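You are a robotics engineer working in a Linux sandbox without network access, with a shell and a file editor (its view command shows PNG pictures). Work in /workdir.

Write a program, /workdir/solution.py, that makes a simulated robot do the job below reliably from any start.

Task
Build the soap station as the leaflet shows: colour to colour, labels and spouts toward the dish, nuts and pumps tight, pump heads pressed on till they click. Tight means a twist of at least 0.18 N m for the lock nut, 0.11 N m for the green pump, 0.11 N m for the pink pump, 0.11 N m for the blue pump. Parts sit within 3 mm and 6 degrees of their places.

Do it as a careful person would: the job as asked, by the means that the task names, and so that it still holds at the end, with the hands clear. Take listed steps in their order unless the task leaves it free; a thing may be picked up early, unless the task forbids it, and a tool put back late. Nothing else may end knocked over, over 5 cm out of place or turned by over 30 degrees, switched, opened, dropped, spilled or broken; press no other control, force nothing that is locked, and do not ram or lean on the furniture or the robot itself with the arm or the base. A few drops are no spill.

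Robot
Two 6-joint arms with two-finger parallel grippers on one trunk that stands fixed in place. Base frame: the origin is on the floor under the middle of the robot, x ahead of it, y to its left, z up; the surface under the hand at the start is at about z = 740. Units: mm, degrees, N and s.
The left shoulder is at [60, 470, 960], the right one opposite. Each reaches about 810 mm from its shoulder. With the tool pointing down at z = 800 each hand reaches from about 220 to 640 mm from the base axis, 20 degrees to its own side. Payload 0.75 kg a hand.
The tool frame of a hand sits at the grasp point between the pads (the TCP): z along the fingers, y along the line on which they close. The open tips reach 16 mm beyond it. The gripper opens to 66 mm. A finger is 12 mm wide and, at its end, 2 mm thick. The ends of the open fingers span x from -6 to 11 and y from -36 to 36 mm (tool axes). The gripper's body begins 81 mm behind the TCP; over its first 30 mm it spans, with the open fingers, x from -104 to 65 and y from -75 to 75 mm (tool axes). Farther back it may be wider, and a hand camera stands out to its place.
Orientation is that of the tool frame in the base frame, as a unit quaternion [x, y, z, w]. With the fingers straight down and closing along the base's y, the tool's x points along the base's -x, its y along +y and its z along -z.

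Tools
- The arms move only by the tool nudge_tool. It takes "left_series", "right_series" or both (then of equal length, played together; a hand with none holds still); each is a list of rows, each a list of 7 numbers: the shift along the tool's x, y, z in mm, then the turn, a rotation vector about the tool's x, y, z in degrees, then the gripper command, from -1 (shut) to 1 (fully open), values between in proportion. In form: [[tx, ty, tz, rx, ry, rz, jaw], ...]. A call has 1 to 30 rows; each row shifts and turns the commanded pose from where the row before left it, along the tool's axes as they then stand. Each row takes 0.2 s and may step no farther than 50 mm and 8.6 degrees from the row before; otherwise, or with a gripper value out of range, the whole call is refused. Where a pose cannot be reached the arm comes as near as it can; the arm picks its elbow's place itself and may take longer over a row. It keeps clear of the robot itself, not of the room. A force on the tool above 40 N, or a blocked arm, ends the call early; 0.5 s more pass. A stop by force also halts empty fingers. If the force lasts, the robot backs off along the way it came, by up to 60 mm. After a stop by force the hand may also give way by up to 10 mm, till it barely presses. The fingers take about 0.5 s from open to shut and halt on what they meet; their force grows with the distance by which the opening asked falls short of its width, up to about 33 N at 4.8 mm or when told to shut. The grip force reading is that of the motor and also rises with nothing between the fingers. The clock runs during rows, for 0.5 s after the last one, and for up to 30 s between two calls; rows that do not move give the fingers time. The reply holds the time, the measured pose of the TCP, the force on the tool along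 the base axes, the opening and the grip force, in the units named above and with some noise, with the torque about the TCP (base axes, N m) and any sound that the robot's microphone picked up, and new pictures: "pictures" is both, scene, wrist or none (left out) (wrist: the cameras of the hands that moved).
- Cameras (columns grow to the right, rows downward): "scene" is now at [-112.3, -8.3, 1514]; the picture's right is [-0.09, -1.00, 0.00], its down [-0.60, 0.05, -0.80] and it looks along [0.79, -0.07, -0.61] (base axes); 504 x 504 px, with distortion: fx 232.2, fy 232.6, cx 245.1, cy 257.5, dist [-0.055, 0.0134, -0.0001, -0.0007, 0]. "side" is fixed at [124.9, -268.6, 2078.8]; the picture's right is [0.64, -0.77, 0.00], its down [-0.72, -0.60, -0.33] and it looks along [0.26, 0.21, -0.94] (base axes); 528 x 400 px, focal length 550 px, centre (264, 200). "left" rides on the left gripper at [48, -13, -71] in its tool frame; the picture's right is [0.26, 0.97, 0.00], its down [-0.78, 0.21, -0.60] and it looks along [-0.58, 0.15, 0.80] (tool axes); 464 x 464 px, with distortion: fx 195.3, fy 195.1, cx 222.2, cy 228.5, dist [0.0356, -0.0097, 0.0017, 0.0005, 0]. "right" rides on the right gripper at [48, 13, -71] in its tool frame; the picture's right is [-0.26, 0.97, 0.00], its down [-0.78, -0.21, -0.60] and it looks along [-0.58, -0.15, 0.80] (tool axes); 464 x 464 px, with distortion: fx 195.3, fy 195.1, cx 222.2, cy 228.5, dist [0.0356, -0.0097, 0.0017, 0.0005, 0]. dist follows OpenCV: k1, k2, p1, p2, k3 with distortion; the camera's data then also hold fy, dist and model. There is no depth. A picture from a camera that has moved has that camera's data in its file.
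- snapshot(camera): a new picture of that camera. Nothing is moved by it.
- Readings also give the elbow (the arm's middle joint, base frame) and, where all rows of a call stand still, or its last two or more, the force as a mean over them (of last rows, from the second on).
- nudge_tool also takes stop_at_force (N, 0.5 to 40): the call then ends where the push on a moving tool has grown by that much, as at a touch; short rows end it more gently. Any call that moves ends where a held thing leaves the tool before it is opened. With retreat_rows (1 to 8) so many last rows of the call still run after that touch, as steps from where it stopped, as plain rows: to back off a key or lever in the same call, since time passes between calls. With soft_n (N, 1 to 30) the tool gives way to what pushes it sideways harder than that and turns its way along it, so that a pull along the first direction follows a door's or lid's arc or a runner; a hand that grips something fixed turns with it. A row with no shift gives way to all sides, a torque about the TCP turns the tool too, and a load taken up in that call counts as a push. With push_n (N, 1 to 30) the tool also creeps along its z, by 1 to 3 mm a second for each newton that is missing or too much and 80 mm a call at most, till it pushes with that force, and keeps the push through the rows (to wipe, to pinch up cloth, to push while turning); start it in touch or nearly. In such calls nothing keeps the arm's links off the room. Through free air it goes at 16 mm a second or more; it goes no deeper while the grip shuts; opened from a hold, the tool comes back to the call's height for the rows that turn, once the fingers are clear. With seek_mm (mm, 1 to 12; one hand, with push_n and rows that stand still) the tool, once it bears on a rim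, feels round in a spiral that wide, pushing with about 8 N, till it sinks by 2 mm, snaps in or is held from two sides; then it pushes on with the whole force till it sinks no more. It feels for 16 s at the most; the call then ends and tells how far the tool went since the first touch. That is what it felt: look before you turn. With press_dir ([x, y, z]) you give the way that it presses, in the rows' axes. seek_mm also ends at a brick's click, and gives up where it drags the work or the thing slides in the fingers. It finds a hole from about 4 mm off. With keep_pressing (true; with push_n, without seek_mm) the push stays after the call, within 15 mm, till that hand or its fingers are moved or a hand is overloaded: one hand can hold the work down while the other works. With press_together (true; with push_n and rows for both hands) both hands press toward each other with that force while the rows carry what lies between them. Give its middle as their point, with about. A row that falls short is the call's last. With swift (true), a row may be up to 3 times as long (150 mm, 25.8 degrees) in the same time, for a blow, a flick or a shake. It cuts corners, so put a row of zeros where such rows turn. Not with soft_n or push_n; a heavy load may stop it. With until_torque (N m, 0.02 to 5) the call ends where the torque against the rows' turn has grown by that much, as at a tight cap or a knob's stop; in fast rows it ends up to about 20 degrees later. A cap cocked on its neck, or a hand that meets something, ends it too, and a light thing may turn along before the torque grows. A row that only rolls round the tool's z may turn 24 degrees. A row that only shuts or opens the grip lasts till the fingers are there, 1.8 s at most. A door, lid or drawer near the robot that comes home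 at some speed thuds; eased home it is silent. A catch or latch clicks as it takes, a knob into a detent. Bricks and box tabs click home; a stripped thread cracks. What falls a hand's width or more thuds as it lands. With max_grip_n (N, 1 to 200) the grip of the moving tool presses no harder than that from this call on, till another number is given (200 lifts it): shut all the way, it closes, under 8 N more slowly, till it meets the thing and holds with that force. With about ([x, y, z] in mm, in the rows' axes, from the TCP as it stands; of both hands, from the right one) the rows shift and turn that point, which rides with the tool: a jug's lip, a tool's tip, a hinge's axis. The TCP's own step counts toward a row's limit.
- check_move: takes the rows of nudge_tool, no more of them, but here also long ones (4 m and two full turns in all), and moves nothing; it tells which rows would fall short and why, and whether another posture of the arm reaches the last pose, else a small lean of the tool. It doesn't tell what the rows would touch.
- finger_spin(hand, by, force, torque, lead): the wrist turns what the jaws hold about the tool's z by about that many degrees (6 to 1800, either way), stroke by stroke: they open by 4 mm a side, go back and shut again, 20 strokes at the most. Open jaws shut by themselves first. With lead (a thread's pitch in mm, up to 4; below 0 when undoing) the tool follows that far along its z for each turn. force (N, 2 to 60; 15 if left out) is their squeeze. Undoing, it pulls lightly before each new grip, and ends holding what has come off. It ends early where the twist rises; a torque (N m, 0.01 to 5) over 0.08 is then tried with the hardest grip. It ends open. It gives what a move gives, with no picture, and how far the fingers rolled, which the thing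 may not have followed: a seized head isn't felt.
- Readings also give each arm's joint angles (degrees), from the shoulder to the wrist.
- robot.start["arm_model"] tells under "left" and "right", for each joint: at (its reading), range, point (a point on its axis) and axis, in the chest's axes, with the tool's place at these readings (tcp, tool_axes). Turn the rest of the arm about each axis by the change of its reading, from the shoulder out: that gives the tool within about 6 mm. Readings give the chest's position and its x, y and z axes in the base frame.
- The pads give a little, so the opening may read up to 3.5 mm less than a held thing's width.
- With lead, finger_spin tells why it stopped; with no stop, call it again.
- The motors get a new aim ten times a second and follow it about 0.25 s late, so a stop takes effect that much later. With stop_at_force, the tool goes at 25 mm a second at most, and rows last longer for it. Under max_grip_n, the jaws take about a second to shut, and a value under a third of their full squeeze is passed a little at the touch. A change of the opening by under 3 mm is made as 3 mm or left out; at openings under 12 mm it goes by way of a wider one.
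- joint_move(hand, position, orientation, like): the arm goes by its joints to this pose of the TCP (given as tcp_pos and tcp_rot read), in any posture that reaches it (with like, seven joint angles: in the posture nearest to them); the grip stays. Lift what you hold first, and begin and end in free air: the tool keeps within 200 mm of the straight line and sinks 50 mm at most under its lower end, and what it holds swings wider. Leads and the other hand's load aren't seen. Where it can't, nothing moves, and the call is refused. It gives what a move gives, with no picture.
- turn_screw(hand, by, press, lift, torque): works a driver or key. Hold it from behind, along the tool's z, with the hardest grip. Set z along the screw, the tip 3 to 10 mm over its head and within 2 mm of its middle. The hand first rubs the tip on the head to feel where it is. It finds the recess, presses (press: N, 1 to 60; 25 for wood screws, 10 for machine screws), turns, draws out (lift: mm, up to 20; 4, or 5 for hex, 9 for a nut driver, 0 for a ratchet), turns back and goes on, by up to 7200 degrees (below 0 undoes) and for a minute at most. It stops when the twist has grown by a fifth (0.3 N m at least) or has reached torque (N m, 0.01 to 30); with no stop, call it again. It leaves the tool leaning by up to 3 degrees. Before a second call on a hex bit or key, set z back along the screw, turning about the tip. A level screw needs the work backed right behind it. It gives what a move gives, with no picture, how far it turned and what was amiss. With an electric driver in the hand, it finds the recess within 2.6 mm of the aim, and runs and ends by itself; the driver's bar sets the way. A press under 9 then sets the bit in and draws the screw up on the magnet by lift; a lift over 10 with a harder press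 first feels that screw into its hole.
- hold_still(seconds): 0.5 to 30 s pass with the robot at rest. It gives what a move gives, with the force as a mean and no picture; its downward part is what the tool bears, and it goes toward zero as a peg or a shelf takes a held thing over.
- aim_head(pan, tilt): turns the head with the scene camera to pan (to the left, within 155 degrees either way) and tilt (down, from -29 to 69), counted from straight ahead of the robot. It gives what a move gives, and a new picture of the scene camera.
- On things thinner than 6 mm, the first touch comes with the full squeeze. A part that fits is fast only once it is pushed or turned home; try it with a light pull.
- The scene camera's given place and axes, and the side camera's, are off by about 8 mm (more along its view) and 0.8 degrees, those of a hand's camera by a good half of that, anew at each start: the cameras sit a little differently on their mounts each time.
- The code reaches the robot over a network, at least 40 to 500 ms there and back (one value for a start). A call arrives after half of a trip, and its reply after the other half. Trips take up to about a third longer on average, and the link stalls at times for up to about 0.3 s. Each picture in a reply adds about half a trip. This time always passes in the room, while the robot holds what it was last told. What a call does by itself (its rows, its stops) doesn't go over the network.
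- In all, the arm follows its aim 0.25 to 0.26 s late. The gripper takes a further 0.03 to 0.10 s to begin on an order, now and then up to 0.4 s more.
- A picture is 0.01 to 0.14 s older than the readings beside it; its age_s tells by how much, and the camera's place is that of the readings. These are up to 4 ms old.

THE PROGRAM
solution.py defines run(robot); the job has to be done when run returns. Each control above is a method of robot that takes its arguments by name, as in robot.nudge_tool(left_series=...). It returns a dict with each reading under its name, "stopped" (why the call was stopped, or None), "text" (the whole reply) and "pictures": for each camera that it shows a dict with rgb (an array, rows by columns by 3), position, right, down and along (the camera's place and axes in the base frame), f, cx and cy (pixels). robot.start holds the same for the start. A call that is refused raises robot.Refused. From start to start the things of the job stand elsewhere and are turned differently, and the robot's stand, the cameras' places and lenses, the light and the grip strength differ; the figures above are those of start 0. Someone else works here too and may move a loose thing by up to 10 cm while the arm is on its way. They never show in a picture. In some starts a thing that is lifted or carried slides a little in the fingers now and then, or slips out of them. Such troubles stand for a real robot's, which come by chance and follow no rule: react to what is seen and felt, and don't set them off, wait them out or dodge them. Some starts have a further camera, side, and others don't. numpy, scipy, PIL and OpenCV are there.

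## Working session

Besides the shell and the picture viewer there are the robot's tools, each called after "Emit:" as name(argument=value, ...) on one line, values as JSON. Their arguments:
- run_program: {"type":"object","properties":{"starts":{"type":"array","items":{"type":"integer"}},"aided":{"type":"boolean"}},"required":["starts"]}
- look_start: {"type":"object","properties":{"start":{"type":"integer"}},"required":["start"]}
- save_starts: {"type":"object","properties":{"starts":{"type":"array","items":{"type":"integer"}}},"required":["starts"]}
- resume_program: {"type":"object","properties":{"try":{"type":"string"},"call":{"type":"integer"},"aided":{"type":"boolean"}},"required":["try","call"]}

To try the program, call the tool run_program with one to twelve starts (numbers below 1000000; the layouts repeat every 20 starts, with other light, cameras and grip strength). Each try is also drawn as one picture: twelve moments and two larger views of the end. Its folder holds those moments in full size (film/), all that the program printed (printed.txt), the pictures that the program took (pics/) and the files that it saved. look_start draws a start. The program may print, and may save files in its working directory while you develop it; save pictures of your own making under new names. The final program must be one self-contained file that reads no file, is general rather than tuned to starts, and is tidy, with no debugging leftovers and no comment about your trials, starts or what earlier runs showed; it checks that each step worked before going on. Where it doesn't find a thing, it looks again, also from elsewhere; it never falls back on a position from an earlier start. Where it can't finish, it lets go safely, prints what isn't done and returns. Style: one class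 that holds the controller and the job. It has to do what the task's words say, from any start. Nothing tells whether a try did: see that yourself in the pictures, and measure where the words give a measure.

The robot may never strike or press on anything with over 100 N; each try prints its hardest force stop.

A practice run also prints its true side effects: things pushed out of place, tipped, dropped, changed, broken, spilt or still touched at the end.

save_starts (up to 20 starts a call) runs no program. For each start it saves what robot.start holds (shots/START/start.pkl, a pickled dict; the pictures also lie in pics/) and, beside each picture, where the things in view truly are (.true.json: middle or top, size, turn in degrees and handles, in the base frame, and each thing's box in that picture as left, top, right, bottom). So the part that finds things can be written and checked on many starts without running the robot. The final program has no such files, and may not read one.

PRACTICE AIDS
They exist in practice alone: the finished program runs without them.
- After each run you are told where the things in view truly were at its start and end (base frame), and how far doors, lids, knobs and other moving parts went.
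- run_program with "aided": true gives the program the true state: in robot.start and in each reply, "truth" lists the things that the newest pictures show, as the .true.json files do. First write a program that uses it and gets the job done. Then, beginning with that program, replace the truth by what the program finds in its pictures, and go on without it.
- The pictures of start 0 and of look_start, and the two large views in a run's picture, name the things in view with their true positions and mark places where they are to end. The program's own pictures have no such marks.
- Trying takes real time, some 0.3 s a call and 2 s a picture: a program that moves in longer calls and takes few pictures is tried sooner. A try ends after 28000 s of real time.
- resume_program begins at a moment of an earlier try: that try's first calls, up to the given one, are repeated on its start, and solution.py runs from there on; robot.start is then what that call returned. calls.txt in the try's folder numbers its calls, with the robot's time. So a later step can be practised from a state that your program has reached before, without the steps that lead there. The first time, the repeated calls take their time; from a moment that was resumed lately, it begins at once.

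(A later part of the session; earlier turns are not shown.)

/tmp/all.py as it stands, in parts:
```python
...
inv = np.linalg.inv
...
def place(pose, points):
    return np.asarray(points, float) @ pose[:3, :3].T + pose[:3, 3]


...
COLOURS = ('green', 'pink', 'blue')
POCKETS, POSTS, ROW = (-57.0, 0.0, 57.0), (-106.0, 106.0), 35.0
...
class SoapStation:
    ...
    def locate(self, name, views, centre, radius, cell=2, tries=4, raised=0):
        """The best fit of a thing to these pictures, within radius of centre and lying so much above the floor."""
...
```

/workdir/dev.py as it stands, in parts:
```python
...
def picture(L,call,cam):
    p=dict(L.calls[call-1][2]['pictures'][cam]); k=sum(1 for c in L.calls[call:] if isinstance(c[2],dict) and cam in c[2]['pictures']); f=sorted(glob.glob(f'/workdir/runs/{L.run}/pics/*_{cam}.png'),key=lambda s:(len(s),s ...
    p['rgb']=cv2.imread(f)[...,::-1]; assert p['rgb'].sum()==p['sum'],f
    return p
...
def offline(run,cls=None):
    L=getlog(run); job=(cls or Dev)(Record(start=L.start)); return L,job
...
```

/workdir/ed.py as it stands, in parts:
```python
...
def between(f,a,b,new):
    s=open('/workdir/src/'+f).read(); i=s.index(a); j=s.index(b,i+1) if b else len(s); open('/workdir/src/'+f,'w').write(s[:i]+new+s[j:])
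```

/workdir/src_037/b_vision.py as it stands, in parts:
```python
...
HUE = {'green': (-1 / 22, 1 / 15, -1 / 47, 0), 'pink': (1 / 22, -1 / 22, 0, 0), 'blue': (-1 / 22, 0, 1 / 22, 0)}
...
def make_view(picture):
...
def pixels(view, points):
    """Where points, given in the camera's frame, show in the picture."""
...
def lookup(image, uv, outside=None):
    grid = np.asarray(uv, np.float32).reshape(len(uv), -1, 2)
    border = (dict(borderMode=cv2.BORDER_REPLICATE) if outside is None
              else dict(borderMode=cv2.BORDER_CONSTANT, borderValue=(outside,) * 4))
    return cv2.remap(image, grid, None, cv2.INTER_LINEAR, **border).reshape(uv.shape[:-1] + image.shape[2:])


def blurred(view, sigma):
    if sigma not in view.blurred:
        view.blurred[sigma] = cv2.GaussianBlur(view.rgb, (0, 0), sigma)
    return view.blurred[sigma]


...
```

Emit:
run_program(starts=[245,247,249,250,252,240,243,253,255,257])

```text
start 245: the program ran to its end; ended at 1546 s after 762 calls; force stops 0; side effects: none; picture: runs/040_start245/film.png
truly, at the start (base frame, mm): soap station stand middle [433.0, 87.0, 800.0], turned 142.0 degrees; drip dish middle [361.0, -102.0, 752.0], turned 1.0 degrees; drip grid middle [363.0, -177.0, 754.0], turned 1.0 degrees; lock bar middle [414.0, -248.0, 760.0], turned 1.0 degrees; green pump bottle middle [462.0, 301.0, 800.0], turned -90.0 degrees; pink pump bottle middle [462.0, 449.0, 800.0], turned -90.0 degrees; blue pump bottle middle [499.0, 367.0, 800.0], turned 134.0 degrees; lock nut middle [501.0, -97.0, 753.0], turned 31.0 degrees; lock nut middle [461.0, -169.0, 753.0], turned -179.0 degrees; green pump middle [390.0, 375.0, 802.0], turned -90.0 degrees; green pump head middle [317.0, 300.0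, 753.0], turned -25.0 degrees; pink pump middle [390.0, 301.0, 802.0], turned -90.0 degrees; pink pump head middle [317.0, 374.0, 753.0], turned -25.0 degrees; blue pump middle [390.0, 449.0, 802.0], turned -90.0 degrees; blue pump head middle [317.0, 448.0, 753.0], turned -25.0 degrees; pump bottle tray middle [426.0, 375.0, 779.0], turned -90.0 degrees
truly, at the end (base frame, mm): soap station stand middle [325.0, 71.0, 800.0], turned 84.0 degrees; drip dish middle [359.0, 68.0, 760.0], turned -96.0 degrees; drip grid middle [358.0, 68.0, 766.0], turned -96.0 degrees; lock bar middle [291.0, 74.0, 841.0], turned -96.0 degrees; green pump bottle middle [285.0, 18.0, 808.0], turned 83.0 degrees; pink pump bottle middle [291.0, 74.0, 808.0], turned 84.0 degrees; blue pump bottle middle [296.0, 131.0, 808.0], turned 82.0 degrees; lock nut middle [280.0, -31.0, 855.0], turned 20.0 degrees; lock nut middle [301.0, 180.0, 855.0], turned 129.0 degrees; green pump middle [285.0, 18.0, 833.0], turned -141.0 degrees; green pump head middle [306.0, 15.0, 885.0], turned 84.0 degrees; pink pump middle [291.0, 74.0, 833.0], turned -125.0 degrees; pink pump head middle [311.0, 71.0, 886.0], turned 83.0 degrees; blue pump middle [296.0, 131.0, 833.0], turned -142.0 degrees; blue pump head middle [317.0, 129.0, 884.0], turned 84.0 degrees; pump bottle tray middle [422.0, 376.0, 779.0], turned -90.0 degrees
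The soap station is built.

start 247: the program ran to its end; ended at 1587 s after 799 calls; force stops 0; side effects: none; picture: runs/040_start247/film.png
truly, at the start (base frame, mm): soap station stand middle [460.0, 83.0, 800.0], turned 173.0 degrees; drip dish middle [372.0, -99.0, 752.0], turned 1.0 degrees; drip grid middle [373.0, -174.0, 754.0], turned 1.0 degrees; lock bar middle [424.0, -246.0, 760.0], turned 1.0 degrees; green pump bottle middle [462.0, 301.0, 800.0], turned -90.0 degrees; pink pump bottle middle [462.0, 449.0, 800.0], turned -90.0 degrees; blue pump bottle middle [489.0, 375.0, 800.0], turned 150.0 degrees; lock nut middle [492.0, -103.0, 753.0], turned -89.0 degrees; lock nut middle [493.0, -171.0, 753.0], turned -89.0 degrees; green pump middle [390.0, 375.0, 802.0], turned -90.0 degrees; green pump head middle [317.0, 300.0, 753.0], turned -25.0 degrees; pink pump middle [390.0, 301.0, 802.0], turned -90.0 degrees; pink pump head middle [317.0, 374.0, 753.0], turned -25.0 degrees; blue pump middle [390.0, 449.0, 802.0], turned -90.0 degrees; blue pump head middle [317.0, 448.0, 753.0], turned -25.0 degrees; pump bottle tray middle [426.0, 375.0, 779.0], turned -90.0 degrees
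truly, at the end (base frame, mm): soap station stand middle [335.0, 76.0, 800.0], turned 87.0 degrees; drip dish middle [369.0, 74.0, 760.0], turned -93.0 degrees; drip grid middle [369.0, 73.0, 766.0], turned -93.0 degrees; lock bar middle [300.0, 78.0, 841.0], turned -94.0 degrees; green pump bottle middle [297.0, 20.0, 808.0], turned 87.0 degrees; pink pump bottle middle [300.0, 77.0, 808.0], turned 86.0 degrees; blue pump bottle middle [303.0, 135.0, 808.0], turned 85.0 degrees; lock nut middle [306.0, 184.0, 855.0], turned 11.0 degrees; lock nut middle [294.0, -28.0, 855.0], turned -111.0 degrees; green pump middle [297.0, 20.0, 833.0], turned -145.0 degrees; green pump head middle [319.0, 19.0, 885.0], turned 86.0 degrees; pink pump middle [300.0, 77.0, 833.0], turned -114.0 degrees; pink pump head middle [321.0, 76.0, 885.0], turned 86.0 degrees; blue pump middle [303.0, 135.0, 833.0], turned -138.0 degrees; blue pump head middle [324.0, 134.0, 885.0], turned 87.0 degrees; pump bottle tray middle [427.0, 376.0, 779.0], turned -91.0 degrees
The soap station is built.

start 249: the program ran to its end; ended at 6733 s after 1941 calls; force stops 0; side effects: none; picture: runs/040_start249/film.png
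truly, at the start (base frame, mm): soap station stand middle [441.0, 12.0, 800.0], turned 101.0 degrees; drip dish middle [376.0, -200.0, 752.0], turned 0.0 degrees; drip grid middle [376.0, -275.0, 754.0], turned 0.0 degrees; lock bar middle [426.0, -347.0, 760.0], turned 0.0 degrees; green pump bottle middle [462.0, 201.0, 800.0], turned -90.0 degrees; pink pump bottle middle [462.0, 349.0, 800.0], turned -90.0 degrees; blue pump bottle middle [462.0, 275.0, 800.0], turned -90.0 degrees; lock nut middle [496.0, -205.0, 753.0], turned -90.0 degrees; lock nut middle [496.0, -273.0, 753.0], turned -90.0 degrees; green pump middle [390.0, 275.0, 802.0], turned -90.0 degrees; green pump head middle [317.0, 200.0, 753.0], turned -25.0 degrees; pink pump middle [390.0, 201.0, 802.0], turned -90.0 degrees; pink pump head middle [317.0, 274.0, 753.0], turned -25.0 degrees; blue pump middle [390.0, 349.0, 802.0], turned -90.0 degrees; blue pump head middle [317.0, 348.0, 753.0], turned -25.0 degrees; pump bottle tray middle [426.0, 275.0, 779.0], turned -90.0 degrees
truly, at the end (base frame, mm): soap station stand middle [356.0, 16.0, 807.0], turned 81.0 degrees; drip dish middle [389.0, 13.0, 767.0], turned 81.0 degrees; drip grid middle [389.0, 13.0, 773.0], turned -99.0 degrees; lock bar middle [321.0, 19.0, 848.0], turned 81.0 degrees; green pump bottle middle [312.0, -35.0, 811.0], turned 82.0 degrees; pink pump bottle middle [320.0, 21.0, 815.0], turned 81.0 degrees; blue pump bottle middle [329.0, 77.0, 819.0], turned 81.0 degrees; lock nut middle [337.0, 122.0, 868.0], turned 35.0 degrees; lock nut middle [305.0, -87.0, 855.0], turned -58.0 degrees; green pump middle [312.0, -37.0, 836.0], turned -112.0 degrees; green pump head middle [333.0, -41.0, 888.0], turned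 86.0 degrees; pink pump middle [320.0, 19.0, 840.0], turned -127.0 degrees; pink pump head middle [355.0, 38.0, 863.0], turned 80.0 degrees; blue pump middle [329.0, 76.0, 844.0], turned -128.0 degrees; blue pump head middle [337.0, 321.0, 753.0], turned -31.0 degrees; soap stand tray middle [426.0, -275.0, 748.0], turned -90.0 degrees
Stopped: the pink head was tried too often
Not done: put pink head, press pink head, put blue head, press blue head, turn green head, turn pink head, turn blue head.

start 250: the program ran to its end; ended at 2050 s after 1380 calls; force stops 0; side effects: none; picture: runs/040_start250/film.png
truly, at the start (base frame, mm): soap station stand middle [353.0, 145.0, 800.0], turned -99.0 degrees; drip dish middle [326.0, -50.0, 752.0], turned 0.0 degrees; drip grid middle [326.0, -125.0, 754.0], turned 0.0 degrees; lock bar middle [376.0, -197.0, 760.0], turned 0.0 degrees; green pump bottle middle [412.0, 351.0, 800.0], turned -90.0 degrees; pink pump bottle middle [425.0, 509.0, 800.0], turned 85.0 degrees; blue pump bottle middle [412.0, 425.0, 800.0], turned -90.0 degrees; lock nut middle [446.0, -55.0, 753.0], turned -90.0 degrees; lock nut middle [446.0, -123.0, 753.0], turned -90.0 degrees; green pump middle [340.0, 425.0, 802.0], turned -90.0 degrees; green pump head middle [267.0, 350.0, 753.0], turned -25.0 degrees; pink pump middle [340.0, 351.0, 802.0], turned -90.0 degrees; pink pump head middle [267.0, 424.0, 753.0], turned -25.0 degrees; blue pump middle [340.0, 499.0, 802.0], turned -90.0 degrees; blue pump head middle [267.0, 498.0, 753.0], turned -25.0 degrees; soap stand tray middle [376.0, -125.0, 748.0], turned -90.0 degrees
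truly, at the end (base frame, mm): soap station stand middle [357.0, 151.0, 800.0], turned -101.0 degrees; drip dish middle [324.0, 158.0, 760.0], turned -101.0 degrees; drip grid middle [325.0, 157.0, 766.0], turned 79.0 degrees; lock bar middle [392.0, 144.0, 841.0], turned -101.0 degrees; green pump bottle middle [402.0, 200.0, 808.0], turned -101.0 degrees; pink pump bottle middle [392.0, 145.0, 808.0], turned -101.0 degrees; blue pump bottle middle [382.0, 89.0, 808.0], turned -101.0 degrees; lock nut middle [411.0, 249.0, 857.0], turned 11.0 degrees; lock nut middle [372.0, 41.0, 862.0], turned -130.0 degrees; green pump middle [340.0, 425.0, 802.0], turned -90.0 degrees; green pump head middle [267.0, 350.0, 753.0], turned -25.0 degrees; pink pump middle [340.0, 351.0, 802.0], turned -90.0 degrees; pink pump head middle [267.0, 424.0, 753.0], turned -25.0 degrees; blue pump middle [340.0, 499.0, 802.0], turned -90.0 degrees; blue pump head middle [267.0, 498.0, 753.0], turned -25.0 degrees; pump bottle tray middle [376.0, 425.0, 779.0], turned -90.0 degrees
Stopped: the nut 1 was tried too often
Not done: screw nut 1, screw nut 2, put green pump, screw green pump, put pink pump, screw pink pump, put blue pump, screw blue pump, put green head, press green head, put pink head, press pink head, put blue head, press blue head, turn green head, turn pink head, turn blue head.

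start 252: the program ran to its end; ended at 1573 s after 797 calls; force stops 0; side effects: none; picture: runs/040_start252/film.png
truly, at the start (base frame, mm): soap station stand middle [470.0, 79.0, 800.0], turned -92.0 degrees; drip dish middle [426.0, -100.0, 752.0], turned 0.0 degrees; drip grid middle [426.0, -175.0, 754.0], turned 0.0 degrees; lock bar middle [476.0, -247.0, 760.0], turned 0.0 degrees; green pump bottle middle [512.0, 301.0, 800.0], turned -90.0 degrees; pink pump bottle middle [512.0, 449.0, 800.0], turned -90.0 degrees; blue pump bottle middle [512.0, 375.0, 800.0], turned -90.0 degrees; lock nut middle [546.0, -105.0, 753.0], turned -90.0 degrees; lock nut middle [546.0, -173.0, 753.0], turned -90.0 degrees; green pump middle [440.0, 375.0, 802.0], turned -90.0 degrees; green pump head middle [367.0, 300.0, 753.0], turned -25.0 degrees; pink pump middle [440.0, 301.0, 802.0], turned -90.0 degrees; pink pump head middle [367.0, 374.0, 753.0], turned -25.0 degrees; blue pump middle [440.0, 449.0, 802.0], turned -90.0 degrees; blue pump head middle [367.0, 448.0, 753.0], turned -25.0 degrees; pump bottle tray middle [476.0, 375.0, 779.0], turned -90.0 degrees
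truly, at the end (base frame, mm): soap station stand middle [380.0, 83.0, 800.0], turned 84.0 degrees; drip dish middle [414.0, 79.0, 760.0], turned -96.0 degrees; drip grid middle [413.0, 79.0, 766.0], turned 83.0 degrees; lock bar middle [346.0, 87.0, 841.0], turned -96.0 degrees; green pump bottle middle [339.0, 30.0, 808.0], turned 84.0 degrees; pink pump bottle middle [345.0, 87.0, 808.0], turned 84.0 degrees; blue pump bottle middle [351.0, 143.0, 808.0], turned 83.0 degrees; lock nut middle [335.0, -19.0, 855.0], turned -112.0 degrees; lock nut middle [356.0, 192.0, 855.0], turned -8.0 degrees; green pump middle [339.0, 30.0, 833.0], turned -154.0 degrees; green pump head middle [361.0, 28.0, 885.0], turned 85.0 degrees; pink pump middle [345.0, 87.0, 833.0], turned -110.0 degrees; pink pump head middle [366.0, 84.0, 886.0], turned 84.0 degrees; blue pump middle [351.0, 143.0, 833.0], turned -141.0 degrees; blue pump head middle [372.0, 140.0, 885.0], turned 83.0 degrees; pump bottle tray middle [475.0, 375.0, 779.0], turned -90.0 degrees
The soap station is built.

start 240: the program ran to its end; ended at 26 s after 12 calls; force stops 0; side effects: none; picture: runs/040_start240/film.png
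truly, at the start (base frame, mm): soap station stand middle [522.0, 2.0, 800.0], turned 177.0 degrees; drip dish middle [488.0, -204.0, 752.0], turned -4.0 degrees; drip grid middle [484.0, -279.0, 754.0], turned -4.0 degrees; lock bar middle [529.0, -354.0, 760.0], turned -4.0 degrees; green pump bottle middle [562.0, 201.0, 800.0], turned -90.0 degrees; pink pump bottle middle [562.0, 349.0, 800.0], turned -90.0 degrees; blue pump bottle middle [562.0, 275.0, 800.0], turned -90.0 degrees; lock nut middle [608.0, -217.0, 753.0], turned -94.0 degrees; lock nut middle [603.0, -284.0, 753.0], turned -94.0 degrees; green pump middle [490.0, 275.0, 802.0], turned -90.0 degrees; green pump head middle [417.0, 200.0, 753.0], turned -25.0 degrees; pink pump middle [490.0, 201.0, 802.0], turned -90.0 degrees; pink pump head middle [417.0, 274.0, 753.0], turned -25.0 degrees; blue pump middle [490.0, 349.0, 802.0], turned -90.0 degrees; blue pump head middle [417.0, 348.0, 753.0], turned -25.0 degrees; pump bottle tray middle [526.0, 275.0, 779.0], turned -90.0 degrees
truly, at the end (base frame, mm): soap station stand middle [522.0, 2.0, 800.0], turned 177.0 degrees; drip dish middle [488.0, -204.0, 752.0], turned -4.0 degrees; drip grid middle [484.0, -279.0, 754.0], turned -4.0 degrees; lock bar middle [529.0, -354.0, 760.0], turned -4.0 degrees; green pump bottle middle [562.0, 201.0, 800.0], turned -90.0 degrees; pink pump bottle middle [562.0, 349.0, 800.0], turned -90.0 degrees; blue pump bottle middle [562.0, 275.0, 800.0], turned -90.0 degrees; lock nut middle [608.0, -217.0, 753.0], turned -94.0 degrees; lock nut middle [603.0, -284.0, 753.0], turned -94.0 degrees; green pump middle [490.0, 275.0, 802.0], turned -90.0 degrees; green pump head middle [417.0, 200.0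, 753.0], turned -25.0 degrees; pink pump middle [490.0, 201.0, 802.0], turned -90.0 degrees; pink pump head middle [417.0, 274.0, 753.0], turned -25.0 degrees; blue pump middle [490.0, 349.0, 802.0], turned -90.0 degrees; blue pump head middle [417.0, 348.0, 753.0], turned -25.0 degrees; pump bottle tray middle [526.0, 275.0, 779.0], turned -90.0 degrees
Stopped: the stand is not to be found
Not done: all of the job.

start 243: the program ran to its end; ended at 1914 s after 884 calls; force stops 0; side effects: none; picture: runs/040_start243/film.png
truly, at the start (base frame, mm): soap station stand middle [581.0, 72.0, 800.0], turned -2.0 degrees; drip dish middle [526.0, -150.0, 752.0], turned 0.0 degrees; drip grid middle [526.0, -225.0, 754.0], turned 0.0 degrees; lock bar middle [576.0, -297.0, 760.0], turned 0.0 degrees; green pump bottle middle [612.0, 251.0, 800.0], turned -90.0 degrees; pink pump bottle middle [633.0, 401.0, 800.0], turned -176.0 degrees; blue pump bottle middle [612.0, 325.0, 800.0], turned -90.0 degrees; lock nut middle [646.0, -155.0, 753.0], turned -90.0 degrees; lock nut middle [652.0, -205.0, 753.0], turned -132.0 degrees; green pump middle [540.0, 325.0, 802.0], turned -90.0 degrees; green pump head middle [467.0, 250.0, 753.0], turned -25.0 degrees; pink pump middle [540.0, 251.0, 802.0], turned -90.0 degrees; pink pump head middle [467.0, 324.0, 753.0], turned -25.0 degrees; blue pump middle [540.0, 399.0, 802.0], turned -90.0 degrees; blue pump head middle [467.0, 398.0, 753.0], turned -25.0 degrees; pump bottle tray middle [576.0, 325.0, 779.0], turned -90.0 degrees
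truly, at the end (base frame, mm): soap station stand middle [488.0, 80.0, 800.0], turned 86.0 degrees; drip dish middle [522.0, 77.0, 760.0], turned 86.0 degrees; drip grid middle [523.0, 76.0, 766.0], turned 86.0 degrees; lock bar middle [454.0, 83.0, 841.0], turned 86.0 degrees; green pump bottle middle [449.0, 26.0, 808.0], turned 86.0 degrees; pink pump bottle middle [453.0, 82.0, 808.0], turned 85.0 degrees; blue pump bottle middle [458.0, 139.0, 808.0], turned 86.0 degrees; lock nut middle [461.0, 188.0, 855.0], turned -34.0 degrees; lock nut middle [445.0, -23.0, 855.0], turned -126.0 degrees; green pump middle [449.0, 26.0, 833.0], turned 177.0 degrees; green pump head middle [470.0, 24.0, 885.0], turned 85.0 degrees; pink pump middle [453.0, 82.0, 833.0], turned -110.0 degrees; pink pump head middle [474.0, 81.0, 885.0], turned 87.0 degrees; blue pump middle [458.0, 139.0, 833.0], turned -109.0 degrees; blue pump head middle [479.0, 138.0, 885.0], turned 86.0 degrees; pump bottle tray middle [574.0, 325.0, 779.0], turned -89.0 degrees
The soap station is built.

start 253: the program ran to its end; ended at 1818 s after 781 calls; force stops 1, the hardest at 40 N; side effects: none; picture: runs/040_start253/film.png
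truly, at the start (base frame, mm): soap station stand middle [452.0, -51.0, 800.0], turned 104.0 degrees; drip dish middle [376.0, -250.0, 752.0], turned 0.0 degrees; drip grid middle [376.0, -325.0, 754.0], turned 0.0 degrees; lock bar middle [426.0, -397.0, 760.0], turned 0.0 degrees; green pump bottle middle [462.0, 151.0, 800.0], turned -90.0 degrees; pink pump bottle middle [502.0, 298.0, 800.0], turned 58.0 degrees; blue pump bottle middle [504.0, 225.0, 800.0], turned -93.0 degrees; lock nut middle [496.0, -255.0, 753.0], turned -90.0 degrees; lock nut middle [485.0, -312.0, 753.0], turned -56.0 degrees; green pump middle [390.0, 225.0, 802.0], turned -90.0 degrees; green pump head middle [317.0, 150.0, 753.0], turned -25.0 degrees; pink pump middle [390.0, 151.0, 802.0], turned -90.0 degrees; pink pump head middle [317.0, 224.0, 753.0], turned -25.0 degrees; blue pump middle [390.0, 299.0, 802.0], turned -90.0 degrees; blue pump head middle [317.0, 298.0, 753.0], turned -25.0 degrees; pump bottle tray middle [426.0, 225.0, 779.0], turned -90.0 degrees
truly, at the end (base frame, mm): soap station stand middle [348.0, -32.0, 800.0], turned -107.0 degrees; drip dish middle [315.0, -23.0, 760.0], turned 73.0 degrees; drip grid middle [315.0, -22.0, 766.0], turned 73.0 degrees; lock bar middle [380.0, -43.0, 841.0], turned 73.0 degrees; green pump bottle middle [397.0, 12.0, 808.0], turned -107.0 degrees; pink pump bottle middle [382.0, -42.0, 808.0], turned -105.0 degrees; blue pump bottle middle [365.0, -97.0, 808.0], turned -107.0 degrees; lock nut middle [351.0, -144.0, 855.0], turned -80.0 degrees; lock nut middle [412.0, 59.0, 855.0], turned -90.0 degrees; green pump middle [397.0, 12.0, 833.0], turned -121.0 degrees; green pump head middle [377.0, 18.0,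 885.0], turned -107.0 degrees; pink pump middle [382.0, -42.0, 833.0], turned -61.0 degrees; pink pump head middle [361.0, -36.0, 885.0], turned -108.0 degrees; blue pump middle [365.0, -97.0, 833.0], turned 2.0 degrees; blue pump head middle [344.0, -92.0, 886.0], turned -105.0 degrees; soap stand tray middle [426.0, -325.0, 748.0], turned -90.0 degrees
The soap station is built.

start 255: the program ran to its end; ended at 1645 s after 758 calls; force stops 0; side effects: none; picture: runs/040_start255/film.png
truly, at the start (base frame, mm): soap station stand middle [523.0, 45.0, 800.0], turned 20.0 degrees; drip dish middle [483.0, -154.0, 752.0], turned -7.0 degrees; drip grid middle [474.0, -228.0, 754.0], turned -7.0 degrees; lock bar middle [515.0, -306.0, 760.0], turned -7.0 degrees; green pump bottle middle [562.0, 251.0, 800.0], turned -90.0 degrees; pink pump bottle middle [576.0, 402.0, 800.0], turned -116.0 degrees; blue pump bottle middle [562.0, 325.0, 800.0], turned -90.0 degrees; lock nut middle [612.0, -182.0, 753.0], turned -180.0 degrees; lock nut middle [584.0, -227.0, 753.0], turned 96.0 degrees; green pump middle [490.0, 325.0, 802.0], turned -90.0 degrees; green pump head middle [417.0, 250.0, 753.0], turned -25.0 degrees; pink pump middle [490.0, 251.0, 802.0], turned -90.0 degrees; pink pump head middle [417.0, 324.0, 753.0], turned -25.0 degrees; blue pump middle [490.0, 399.0, 802.0], turned -90.0 degrees; blue pump head middle [417.0, 398.0, 753.0], turned -25.0 degrees; pump bottle tray middle [526.0, 325.0, 779.0], turned -90.0 degrees
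truly, at the end (base frame, mm): soap station stand middle [443.0, 77.0, 800.0], turned 89.0 degrees; drip dish middle [477.0, 76.0, 760.0], turned 89.0 degrees; drip grid middle [476.0, 75.0, 766.0], turned 89.0 degrees; lock bar middle [408.0, 78.0, 841.0], turned 89.0 degrees; green pump bottle middle [407.0, 20.0, 808.0], turned 89.0 degrees; pink pump bottle middle [408.0, 77.0, 808.0], turned 89.0 degrees; blue pump bottle middle [409.0, 135.0, 808.0], turned 89.0 degrees; lock nut middle [409.0, 183.0, 855.0], turned 156.0 degrees; lock nut middle [406.0, -29.0, 855.0], turned 89.0 degrees; green pump middle [407.0, 20.0, 833.0], turned 120.0 degrees; green pump head middle [428.0, 20.0, 885.0], turned 89.0 degrees; pink pump middle [408.0, 77.0, 833.0], turned -105.0 degrees; pink pump head middle [429.0, 77.0, 885.0], turned 91.0 degrees; blue pump middle [409.0, 135.0, 833.0], turned -119.0 degrees; blue pump head middle [430.0, 134.0, 885.0], turned 89.0 degrees; pump bottle tray middle [525.0, 324.0, 779.0], turned -90.0 degrees
The soap station is built.

start 257: the program ran to its end; ended at 1983 s after 855 calls; force stops 0; side effects: none; picture: runs/040_start257/film.png
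truly, at the start (base frame, mm): soap station stand middle [561.0, 53.0, 800.0], turned 73.0 degrees; drip dish middle [476.0, -150.0, 752.0], turned 0.0 degrees; drip grid middle [476.0, -225.0, 754.0], turned 0.0 degrees; lock bar middle [526.0, -297.0, 760.0], turned 0.0 degrees; green pump bottle middle [562.0, 251.0, 800.0], turned -90.0 degrees; pink pump bottle middle [562.0, 399.0, 800.0], turned -90.0 degrees; blue pump bottle middle [562.0, 325.0, 800.0], turned -90.0 degrees; lock nut middle [579.0, -129.0, 753.0], turned -13.0 degrees; lock nut middle [596.0, -223.0, 753.0], turned -90.0 degrees; green pump middle [490.0, 325.0, 802.0], turned -90.0 degrees; green pump head middle [417.0, 250.0, 753.0], turned -25.0 degrees; pink pump middle [490.0, 251.0, 802.0], turned -90.0 degrees; pink pump head middle [417.0, 324.0, 753.0], turned -25.0 degrees; blue pump middle [490.0, 399.0, 802.0], turned -90.0 degrees; blue pump head middle [417.0, 398.0, 753.0], turned -25.0 degrees; pump bottle tray middle [526.0, 325.0, 779.0], turned -90.0 degrees
truly, at the end (base frame, mm): soap station stand middle [425.0, 61.0, 800.0], turned 82.0 degrees; drip dish middle [459.0, 57.0, 760.0], turned 82.0 degrees; drip grid middle [458.0, 56.0, 766.0], turned 82.0 degrees; lock bar middle [390.0, 67.0, 841.0], turned 81.0 degrees; green pump bottle middle [382.0, 10.0, 808.0], turned 80.0 degrees; pink pump bottle middle [390.0, 67.0, 808.0], turned 82.0 degrees; blue pump bottle middle [398.0, 123.0, 808.0], turned 80.0 degrees; lock nut middle [375.0, -39.0, 855.0], turned -60.0 degrees; lock nut middle [405.0, 171.0, 855.0], turned -10.0 degrees; green pump middle [382.0, 10.0, 833.0], turned -112.0 degrees; green pump head middle [403.0, 7.0, 885.0], turned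 82.0 degrees; pink pump middle [390.0, 67.0, 833.0], turned -114.0 degrees; pink pump head middle [411.0, 64.0, 885.0], turned 83.0 degrees; blue pump middle [398.0, 123.0, 833.0], turned -129.0 degrees; blue pump head middle [419.0, 120.0, 885.0], turned 82.0 degrees; pump bottle tray middle [522.0, 327.0, 779.0], turned -90.0 degrees
The soap station is built.
```

```bash
cd /workdir; cat runs/040_start240/trace.txt | cut -c1-200 | head -30; ls runs/040_start240/pics; sed -n 1,72p src/g_survey.py; sed -n 121,200p src/g_survey.py
```

```text
  3    7.6 locate stand share 0.78 n 123 [520.15   5.51 740.01  -0.81  -0.62 176.45] 0
  3    7.6 locate leaflet share 0.60 n 17 [741.95  98.27 740.81   0.1   -0.04  -2.04] 0
  4    9.9 locate stand share 0.82 n 134 [515.43   4.71 739.72  -0.33  -0.66 176.56] 0
  4    9.9 locate leaflet share 0.66 n 19 [736.26  97.99 740.54   0.07  -0.03  -1.73] 0
  5   12.2 locate stand share 0.79 n 130 [522.32   9.28 740.04  -0.61  -0.43 176.69] 0
  5   12.2 locate leaflet share 0.53 n 15 [746.6  107.27 740.02   0.02   0.01  -2.04] 0
  6   14.5 locate stand share 0.79 n 127 [521.77   4.08 740.11  -0.84  -0.6  176.48] 0
  6   14.5 locate leaflet share 0.53 n 16 [744.85  95.32 740.34  -0.02  -0.02  -2.13] 0
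  7   16.9 locate stand share 0.79 n 138 [514.07  -0.02 739.83   0.04  -0.49 176.54] 0
  7   16.9 locate leaflet share 0.68 n 21 [733.95  92.93 740.58   0.06  -0.03  -1.68] 0
  8   19.7 locate stand share 0.84 n 146 [527.62   9.15 741.36  -1.32  -0.85 176.4 ] 0
  8   19.7 locate leaflet share 0.57 n 19 [754.64 108.13 740.03   0.11   0.04  -1.79] 0
 12   25.5 cpu 5
000_left.json
000_left.png
000_right.json
000_right.png
000_scene.json
000_scene.png
000_side.json
000_side.png
004_scene.json
004_scene.png
005_scene.json
005_scene.png
006_scene.json
006_scene.png
007_scene.json
007_scene.png
008_scene.json
008_scene.png
009_scene.json
009_scene.png
    # ------------------------------------------------------------ looking round

    def look_round(self, arm, target, count, distances=(250, 330)):
        """Yields pictures of a point, taken from well-spread places and with the wrist in many postures."""
        points, postures, marks = self.obstacles(arm.held), [], []
        for _ in range(600):
            yaw, tilt, lean = bearing(target - arm.shoulder) + self.rng.uniform(-160, 160), *self.rng.uniform((-25, -22), (35, 22))
            tool = self.viewpoint(arm, target, self.rng.uniform(*distances), yaw, tilt, lean)
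            q = self.joints_for(arm, tool)
            if effort(q) < 2.5 and self.clearance(arm, q, points, 66, 25) >= 25:
                postures.append(q)
                marks.append(np.r_[place(tool, arm.mount[:3, 3]) / 60, q[3:] / (40, 40, 120)])
            if len(postures) >= 12 * count:
                break
        chosen, gaps = [], -np.array([effort(q) for q in postures])
        while len(chosen) < min(count, len(postures)):
            chosen.append(gaps.argmax())
            gaps = norm(np.array(marks)[:, None] - np.array(marks)[chosen], axis=2).min(1)
        arm.jaw = arm.jaw if arm.held else 1.0
        for q in sorted((postures[k] for k in chosen), key=lambda q: -q[5] * np.sign(arm.q[5])):
            yield self.travel(arm, self.tool_at(arm, q), look=True)

    def nearest_arm(self, point):
        arm = min(self.arms, key=lambda arm: norm(point - arm.shoulder))
        self.make_room(arm)
        return arm

    def posed(self, views):
        """The hands' pictures, each with its camera's pose as it is now estimated."""
        for view in views:
            view.pose = self.tool_at(view.arm, view.q) @ view.arm.mount
        return views

    def floor_at(self, point):
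        inside = any((np.abs(place(inv(tray.pose), point)[:2]) < (130, 110)).all() for tray in self.trays)
        return TRAY_FLOOR if inside else TABLE

    def locate(self, name, views, centre, radius, cell=2, tries=4, raised=0):
        """The best fit of a thing to these pictures, within radius of centre and lying so much above the floor."""
        model, kind, fits = model_of(name), kind_of(name), []
        floor = (TRAY_FLOOR if kind else TABLE) + raised
        others = self.bodies(self.things.get(name), *(arm.held for arm in self.arms))
        solids = [body for body in others if kind and all(body[0] is not tray.model for tray in self.trays)]

        def vacant(pose):
            return gap_to(np.vstack([place(pose, model.skin[::3]), place(pose, model.centre)]), solids, 0) > -4

        def attempt(seed, rest):
            fit = fit_views(views, model, seed, (1.5 * cell, 1.5 * cell, 2, 0.5, 0.5, 4), others)
            rise = fit.pose[2, 3] - rest[2, 3] - floor
            if vacant(fit.pose):
                fits.append(Record(**vars(fit), rest=rest, score=fit.share * min(fit.count * cell / 120, 1) - 0.004 * abs(rise)))

        for rest in kind.poses if kind else [np.eye(4)]:
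            seeds = likely_poses(views, model, shift(z=floor) @ rest, centre, radius, cell)
            for seed in itertools.islice(filter(vacant, seeds), tries):
                attempt(seed, rest)
        if not fits:
            return Record(share=0.0, count=0)
        best = max(fits, key=lambda fit: fit.score)
        for along in (-9, -4.5, 4.5, 9) if model.size > 60 else ():
            attempt(best.pose @ shift(along), best.rest)
        best = max(fits, key=lambda fit: fit.score)
        note('locate', name, 'share %.2f n %d' % (best.share, best.count), untwist(best.pose), raised)
        leaning = fit_freely(views, model, best.pose, others) if kind else best
        if leaning.share > best.share + 0.07 and vacant(leaning.pose):
            best = leaning
        if raised or best is leaning and kind:
            return Record(pose=best.pose, share=best.share, count=best.count, sigmas=(2, 2, 2, 2, 2, 2))
        flat = upright(*best.pose[:2, 3], self.floor_at(best.pose[:3, 3]) if kind else TABLE, yaw_of(best.pose @ inv(best.rest)))
        return Record(pose=flat @ best.rest, share=best.share, count=best.count, sigmas=(2.5, 2.5, 0.5, 0.3, 0.3, 2))

    def find_stand(self):
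        """Finds the stand, the colours of its pockets and the leaflet with the head's camera."""
        hues = np.array([HUE[colour][:3] for colour in COLOURS])
        for pan, tilt in ((0, 50), (15, 42), (-15, 42), (0, 58), (35, 50), (-35, 50)):
            self.read(self.robot.aim_head(pan=pan, tilt=tilt))
            view = make_view(self.reply['pictures']['scene'])
            stand = self.locate('stand', [view], (480, 8 * pan), 400, 4, 12)
            if stand.share < 0.55:
                continue
            spots = place(inv(view.pose) @ stand.pose, [(x, ROW, 25) for x in POCKETS])
            tints = lookup(blurred(view, 1.0), pixels(view, spots)[None])[0] @ hues.T
            order = max(itertools.permutations(range(3)), key=lambda order: tints[range(3), order].sum())
            leaflet = self.locate('leaflet', [view], stand.pose[:2, 3] + (250, 0), 200, 8)
            if tints[range(3), order].min() > 0.4 and leaflet.share > 0.35:
                self.pockets = {COLOURS[k]: x for k, x in zip(order, POCKETS)}
                self.add_thing('leaflet', leaflet.pose @ shift(x=-25), np.zeros(6))
                return self.add_thing('stand', stand.pose, (12, 12, 0.3, 0.1, 0.1, 1.5))
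        raise Trouble('the stand is not to be found')

    def calibrate(self, arm):
        """Measures an arm's errors in pictures of the stand and of its fingers, and returns the pictures."""
        for _ in range(3):
            stand, views, seen = self.things['stand'], [], 0
            for view in self.look_round(arm, place(stand.pose, 22 * Z), 6, (265, 330)):
                seen += self.see(view, stand, 0.65, fixed=True).good
                views.append(view)
            if seen >= 4:
                break
            self.park(arm)
            self.find_stand()
        for view in views[:4]:
            self.see_fingers(view)
        for view in views:
            self.cover(view)
        return views

    def survey(self):
        """Measures the arms' errors, and finds the stand, the trays and the parts."""
        for arm in self.arms:
            self.park(arm)
        stand, sides = self.find_stand(), []
        for arm in self.arms:
            self.make_room(arm)
            views = self.calibrate(arm)
            spot = stand.pose[:3, 3] + (0, 275 * arm.side, 22)
            for view in self.look_round(arm, spot, 5, (265, 330)):
                self.see(view, stand, 0.65, fixed=True)
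                views.append(view)
            sides.append(Record(spot=spot, views=views, near=views[-5:]))
        self.find_parts(sides)

    def find_parts(self, sides):
        everything = self.posed([view for side in sides for view in side.views])
        leaflet = self.things['leaflet']
        fit = self.locate('leaflet', everything[::2], leaflet.pose[:2, 3], 70, 4)
        if fit.share > 0.5:
            leaflet.pose = fit.pose
        sides.sort(key=lambda side: -self.locate('bottle tray', side.near, side.spot, 120, 3).share)
        contents = [f'{colour} {part}' for part in ('bottle', 'head', 'pump') for colour in COLOURS], ['bar', 'dish', 'grid', 'nut 1', 'nut 2']
        for side, name, parts in zip(sides, ('bottle tray', 'parts tray'), contents):
            self.trays.append(self.search(name, side.spot, side.near))
            for part in parts:
                self.search(part, self.trays[-1].pose[:3, 3], side.near)
        for colour in COLOURS:
            self.find_label(self.things[colour + ' bottle'], sides[0].views)
        if self.things['bar'].pose[2, 3] > TRAY_FLOOR + 8:
            self.add_thing('supports', self.things['bar'].pose, np.zeros(6))
        self.unexplored, self.front = 0, self.find_front(everything)

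    def find_front(self, views):
        """How far ahead the table begins: at the plainest straight line that runs past the trays' near sides."""
        x, y = np.mean([tray.pose[:2, 3] for tray in self.trays], 0)
        xs, strength = x - np.arange(150.0, 200), np.zeros(50)
        spots = np.array([(ahead, y + aside, TABLE) for ahead in xs for aside in range(-250, 250, 5)])
        for view in views:
            seen = place(inv(view.pose), spots)
            clear = in_sight(view, seen, []).reshape(len(xs), -1).all(0)
            colours = lookup(view.rgb, pixels(view, seen).reshape(len(xs), -1, 2))[:, clear]
            strength += norm(np.gradient(colours.sum(1), axis=0), axis=1)
        return xs[strength.argmax()]
```

```bash
cd /workdir && grep -n "HUE" src/*.py | head; grep -n "def make_view" -A32 src/b_vision.py; grep -n "def blurred" -A8 src/b_vision.py; cat > t45.py <<'E'
from dev import *
L,job=offline('040_start240')
hues = np.array([HUE[c][:3] for c in COLOURS])
ims=[]
for c in range(3,9):
    p=picture(L,c,'scene'); view=make_view(p)
    st=job.locate('stand',[view],(480,0),400,4,12)
    spots = place(inv(view.pose) @ st.pose, [(x, ROW, 25) for x in POCKETS]); uv=pixels(view,spots)
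    print((lookup(blurred(view,1.0),uv[None])[0]@hues.T).round(2).tolist(), lookup(view.rgb,uv[None])[0].round().tolist())
    u,v=uv[1].astype(int); im=cv2.resize(p['rgb'][v-40:v+40,u-50:u+50].copy(),None,fx=5,fy=5,interpolation=cv2.INTER_CUBIC)
    for a,b in uv: cv2.circle(im,(int((a-u+50+.5)*5),int((b-v+40+.5)*5)),2,(255,255,0),-1)
    ims.append(im)
cv2.imwrite('v/a.png',np.vstack([np.hstack(ims[:3]),np.hstack(ims[3:])])[...,::-1])
E
python t45.py
```

```text
src/b_vision.py:14:HUE = {'green': (-1 / 22, 1 / 15, -1 / 47, 0), 'pink': (1 / 22, -1 / 22, 0, 0), 'blue': (-1 / 22, 0, 1 / 22, 0)}
src/c_things.py:77:    hue, side = HUE[colour], (-21.85, 21.85)
src/c_things.py:87:    hue = HUE[colour]
src/c_things.py:98:    hue, levels = HUE[colour], ((1, 15.6), (-1, 14))
src/g_survey.py:98:        hue, pose = HUE[bottle.name.split()[0]], self.pose_of(bottle)
src/g_survey.py:123:        hues = np.array([HUE[colour][:3] for colour in COLOURS])
124:def make_view(picture):
125-    fy = picture.get('fy', picture['f'])
126-    axes = Rotation.from_matrix(np.array([picture['right'], picture['down'], picture['along']]).T).as_matrix()
127-    rgb = np.asarray(picture['rgb'], np.float32)
128-    return Record(rgb=rgb, light=cv2.GaussianBlur((rgb / 255) ** GAMMA, (0, 0), 0.6), blurred={},
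129-                  pose=frame(axes, picture['position']), covered=np.zeros(rgb.shape[:2], np.float32),
130-                  matrix=np.array([[picture['f'], 0, picture['cx']], [0, fy, picture['cy']], [0, 0, 1]]),
131-                  dist=np.asarray(picture.get('dist', np.zeros(5)), float), things=[])
132-
133-
134-def pixels(view, points):
135-    """Where points, given in the camera's frame, show in the picture."""
136-    depth = np.maximum(points[..., 2], 1e-3)
137-    x, y = np.clip(points[..., 0] / depth, -1.6, 1.6), np.clip(points[..., 1] / depth, -1.6, 1.6)
138-    k1, k2, p1, p2, k3 = view.dist
139-    r2 = x * x + y * y
140-    gain = 1 + r2 * (k1 + r2 * (k2 + r2 * k3))
141-    u = x * gain + 2 * p1 * x * y + p2 * (r2 + 2 * x * x)
142-    v = y * gain + p1 * (r2 + 2 * y * y) + 2 * p2 * x * y
143-    return np.stack([u, v], -1) * view.matrix.diagonal()[:2] + view.matrix[:2, 2]
144-
145-
146-def rays(view, uv):
147-    flat = cv2.undistortPoints(np.asarray(uv, float).reshape(-1, 1, 2), view.matrix, view.dist).reshape(-1, 2)
148-    return np.c_[flat, np.ones(len(flat))]
149-
150-
151-def on_level(view, uv, z):
152-    """The points at height z that show at these pixels."""
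153-    ray = rays(view, uv) @ view.pose[:3, :3].T
154-    return view.pose[:3, 3] + ray * (z - view.pose[2, 3]) / np.minimum(ray[:, 2:], -1e-3)
155-
156-
164:def blurred(view, sigma):
165-    if sigma not in view.blurred:
166-        view.blurred[sigma] = cv2.GaussianBlur(view.rgb, (0, 0), sigma)
167-    return view.blurred[sigma]
168-
169-
170-def in_sight(view, points, behind=()):
171-    """Which points (camera frame) are in the picture and clear of the fingers and of other things."""
172-    uv = pixels(view, points)
[[2.83, -1.8, -0.42], [-3.42, 3.2, -2.76], [0.07, -0.06, 0.03]] [[79.0, 124.0, 73.0], [179.0, 105.0, 116.0], [111.0, 111.0, 106.0]]
[[2.8, -1.78, -0.4], [-3.61, 3.36, -2.84], [0.0, 0.06, -0.21]] [[79.0, 123.0, 73.0], [182.0, 105.0, 118.0], [138.0, 134.0, 127.0]]
[[2.47, -1.55, -0.42], [-3.7, 3.43, -2.86], [0.04, -0.05, 0.06]] [[77.0, 117.0, 70.0], [185.0, 106.0, 121.0], [147.0, 147.0, 143.0]]
[[2.22, -1.37, -0.46], [-3.84, 3.56, -2.97], [-0.06, 0.18, -0.43]] [[77.0, 111.0, 69.0], [196.0, 114.0, 130.0], [97.0, 91.0, 82.0]]
[[2.62, -1.66, -0.39], [-3.71, 3.44, -2.86], [0.02, -0.04, 0.08]] [[75.0, 116.0, 69.0], [189.0, 110.0, 125.0], [128.0, 127.0, 126.0]]
[[2.68, -1.7, -0.41], [-3.71, 3.45, -2.91], [0.06, -0.12, 0.23]] [[78.0, 121.0, 72.0], [188.0, 108.0, 122.0], [109.0, 110.0, 111.0]]
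```

View /workdir/v/a.png

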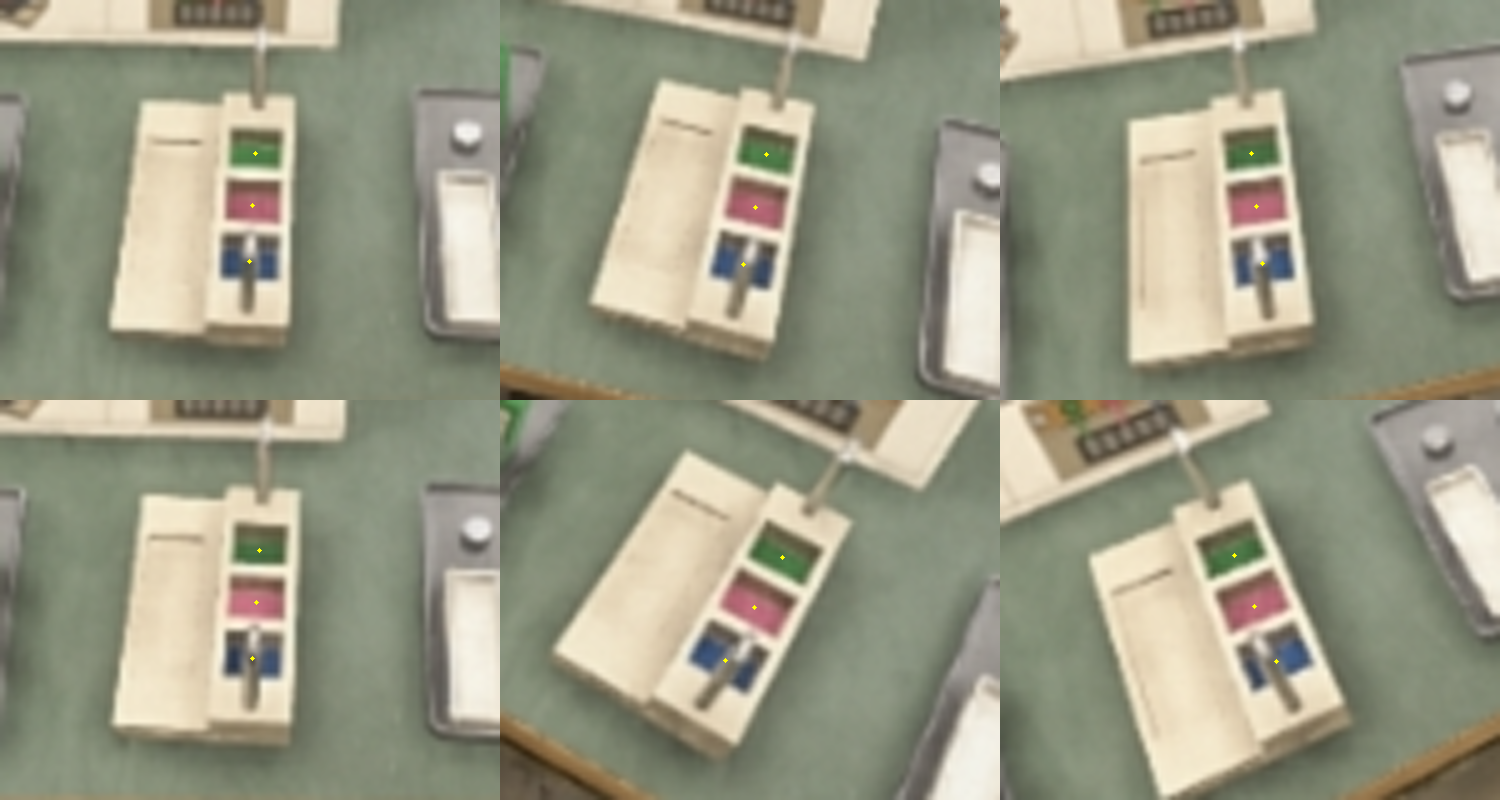

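```bash
cd /workdir && cat > e1.py <<'E'
from ed import *
between('g_survey.py',"            spots = place(inv(view.pose) @ stand.pose, [(x, ROW, 25)","            order = max(","""            floors = [(x + along, ROW + across, 25) for x in POCKETS for along in (-9, 0, 9) for across in (-13, 0, 13)]
            colours = lookup(blurred(view, 0.7), pixels(view, place(inv(view.pose) @ stand.pose, floors)).reshape(3, 9, 2))
            tints = np.percentile(colours @ hues.T, 80, axis=1)
""")
E
python e1.py; python build.py full.py; cat > t46.py <<'E'
from dev import *
import glob,pickle
hues = np.array([HUE[c][:3] for c in COLOURS])
out=[]
for d in sorted(glob.glob('runs/040*')+glob.glob('runs/037*')):
    run=d[5:]; L,job=offline(run)
    for c in range(3,9):
        if L.calls[c-1][0]!='aim_head': continue
        view=make_view(picture(L,c,'scene')); stand=job.locate('stand',[view],(480,0),400,4,12)
        floors = [(x + along, ROW + across, 25) for x in POCKETS for along in (-9, 0, 9) for across in (-13, 0, 13)]
        t = np.percentile(lookup(blurred(view, 0.7), pixels(view, place(inv(view.pose) @ stand.pose, floors)).reshape(3, 9, 2)) @ hues.T, 80, axis=1)
        out.append('%s %.2f %s %.1f'%(run[-3:],stand.share,t.diagonal().round(1),(t-9*np.eye(3)).max()))
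print('; '.join(out))
E
python t46.py; python tr.py 040_start250 0 9999 s | grep -v "fit " | grep -v locate | cut -c1-150 | head -50
```

```text
2323 lines
221 0.82 [2.4 2.6 2.5] 0.3; 222 0.77 [2.6 3.4 2.8] 0.3; 224 0.82 [2.5 2.7 3.4] 0.4; 226 0.87 [2.6 3.3 3. ] 0.3; 228 0.67 [2.5 3.2 2.1] 0.3; 231 0.66 [2.5 2.8 1.6] 0.1; 234 0.75 [2.6 3.9 2.7] 0.1; 236 0.83 [2.4 2.9 2.6] 0.2; 238 0.86 [2.4 2.8 3. ] 0.3; 239 0.74 [1.9 3.  1.7] 0.1; 240 0.78 [2.7 3.2 1.6] 0.2; 240 0.82 [2.7 3.1 1.4] 0.2; 240 0.79 [2.3 3.3 1.5] 0.1; 240 0.79 [2.1 3.4 1.2] 0.2; 240 0.79 [2.6 3.3 1.5] 0.1; 240 0.84 [2.5 3.3 1.8] 0.2; 243 0.80 [2.3 2.8 2. ] 0.0; 245 0.80 [2.8 3.3 3.1] 0.3; 247 0.80 [2.6 3.1 2.4] 0.3; 249 0.81 [3.1 2.8 4. ] 0.5; 250 0.89 [2.3 2.6 2.9] 0.2; 252 0.84 [3.3 3.7 3. ] 0.3; 253 0.77 [2.9 2.6 3.4] 0.3; 255 0.72 [2.7 3.3 3.1] 0.2; 257 0.80 [2.6 3.1 2.5] 0.4
33 plan dish 2 left 10
59 confirm dish share 0.93 [0.6 0.7 0.6 -0.1 0 0.1] share 0.93 [0.6 0.8 1.7 0 0.1 0]
59 plan grid 3.8 right 30
100 confirm grid share 0.78 [0.1 0.9 0.4 0.2 0.2 0] share 0.78 [0.1 1.1 0.9 0.8 0.3 -0.1]
100 plan green bottle 0 left 0
122 plan pink bottle 0.4 left 0
143 plan blue bottle 0.1 left 0
169 confirm green bottle share 0.63 [-0.1 0.1 1.1 0.1 0 -0.1] share 0.65 [0 1.1 1.4 0.8 0.1 1.2]
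169 confirm pink bottle share 0.79 [-0.1 0.7 0.8 0 0.1 -0.3] share 0.80 [-0.3 0.7 0.8 -0.1 0.2 -0.4]
169 confirm blue bottle share 0.74 [-0.1 0.3 1 0.2 -0.1 0.8] share 0.78 [0.6 0.6 1.4 0.5 -0.6 -0.5]
169 plan bar 3.1 right -40
197 confirm bar share 0.87 [-1.1 0.4 0.8 0 0 0.2] share 0.87 [-1 0.4 0.9 0 0 0.2]
197 plan nut 1 4.6 left 20
217 plan nut 2 1.4 right 20
290 twist nut 1 0.09
301 twist nut 1 0.09
316 twist nut 1 0.09
332 twist nut 1 0.09
344 twist nut 1 0.09
354 twist nut 1 0.09
375 twist nut 1 0.09
384 twist nut 1 0.09
394 twist nut 1 0.09
413 twist nut 1 0.09
415 TROUBLE the nut 1 does not get tight
425 confirm nut 1 share 0.72 [-0.4 0.1 2.4 0.1 0.6 -2] share 0.72 [-0.4 0.2 2.5 0.2 -0.3 -1.5]
518 TROUBLE the nut 1 does not get tight
528 confirm nut 1 share 0.71 [-0.1 -0.1 2.8 0.4 1.1 -3.4] share 0.71 [-0.2 -0.1 3 1.1 0.4 -2.3]
630 TROUBLE the nut 1 does not get tight
640 confirm nut 1 share 0.75 [0.1 -0.1 2.6 0.5 1.5 -4.4] share 0.75 [-0.1 0 2.6 0.3 -0.2 -6.3]
736 TROUBLE the nut 1 does not get tight
746 confirm nut 1 share 0.58 [1.1 -0.3 1.9 0.4 1.6 -4.9] share 0.74 [-0.5 -0.1 2.9 0.4 -0.1 -4.9]
843 TROUBLE the nut 1 does not get tight
853 confirm nut 1 share 0.55 [1.5 -0.7 2.2 0.3 2.4 -4.3] share 0.72 [-0.1 0.2 2.6 1.2 -0.5 -4.9]
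945 TROUBLE the nut 1 does not get tight
955 confirm nut 1 share 0.60 [1.4 -0.8 2.5 0.7 2.8 -2.7] share 0.69 [-0.3 -0.4 2.6 0.2 0.2 -3.2]
1051 TROUBLE the nut 1 does not get tight
1061 confirm nut 1 share 0.62 [0.9 -0.2 2.8 1 3.1 -2.1] share 0.71 [-0.5 0.2 2.6 1.7 0 -2.3]
1154 TROUBLE the nut 1 does not get tight
1164 confirm nut 1 share 0.70 [-0.2 0.2 2.7 1.2 6 -5.8] share 0.70 [-1.1 0.2 2.9 3 6.5 -6.5]
1258 TROUBLE the nut 1 does not get tight
1268 confirm nut 1 share 0.66 [0 -0.1 3 1.2 6.1 -9.3] share 0.72 [-0.2 -0.5 2.8 0.6 -0.1 -8.6]
1365 TROUBLE the nut 1 does not get tight
1375 confirm nut 1 share 0.63 [0.4 -0.1 3.3 1.1 6 -13.2] share 0.73 [-0.2 0.2 3.2 1.4 0.6 -12.9]
1380 cpu 129
```

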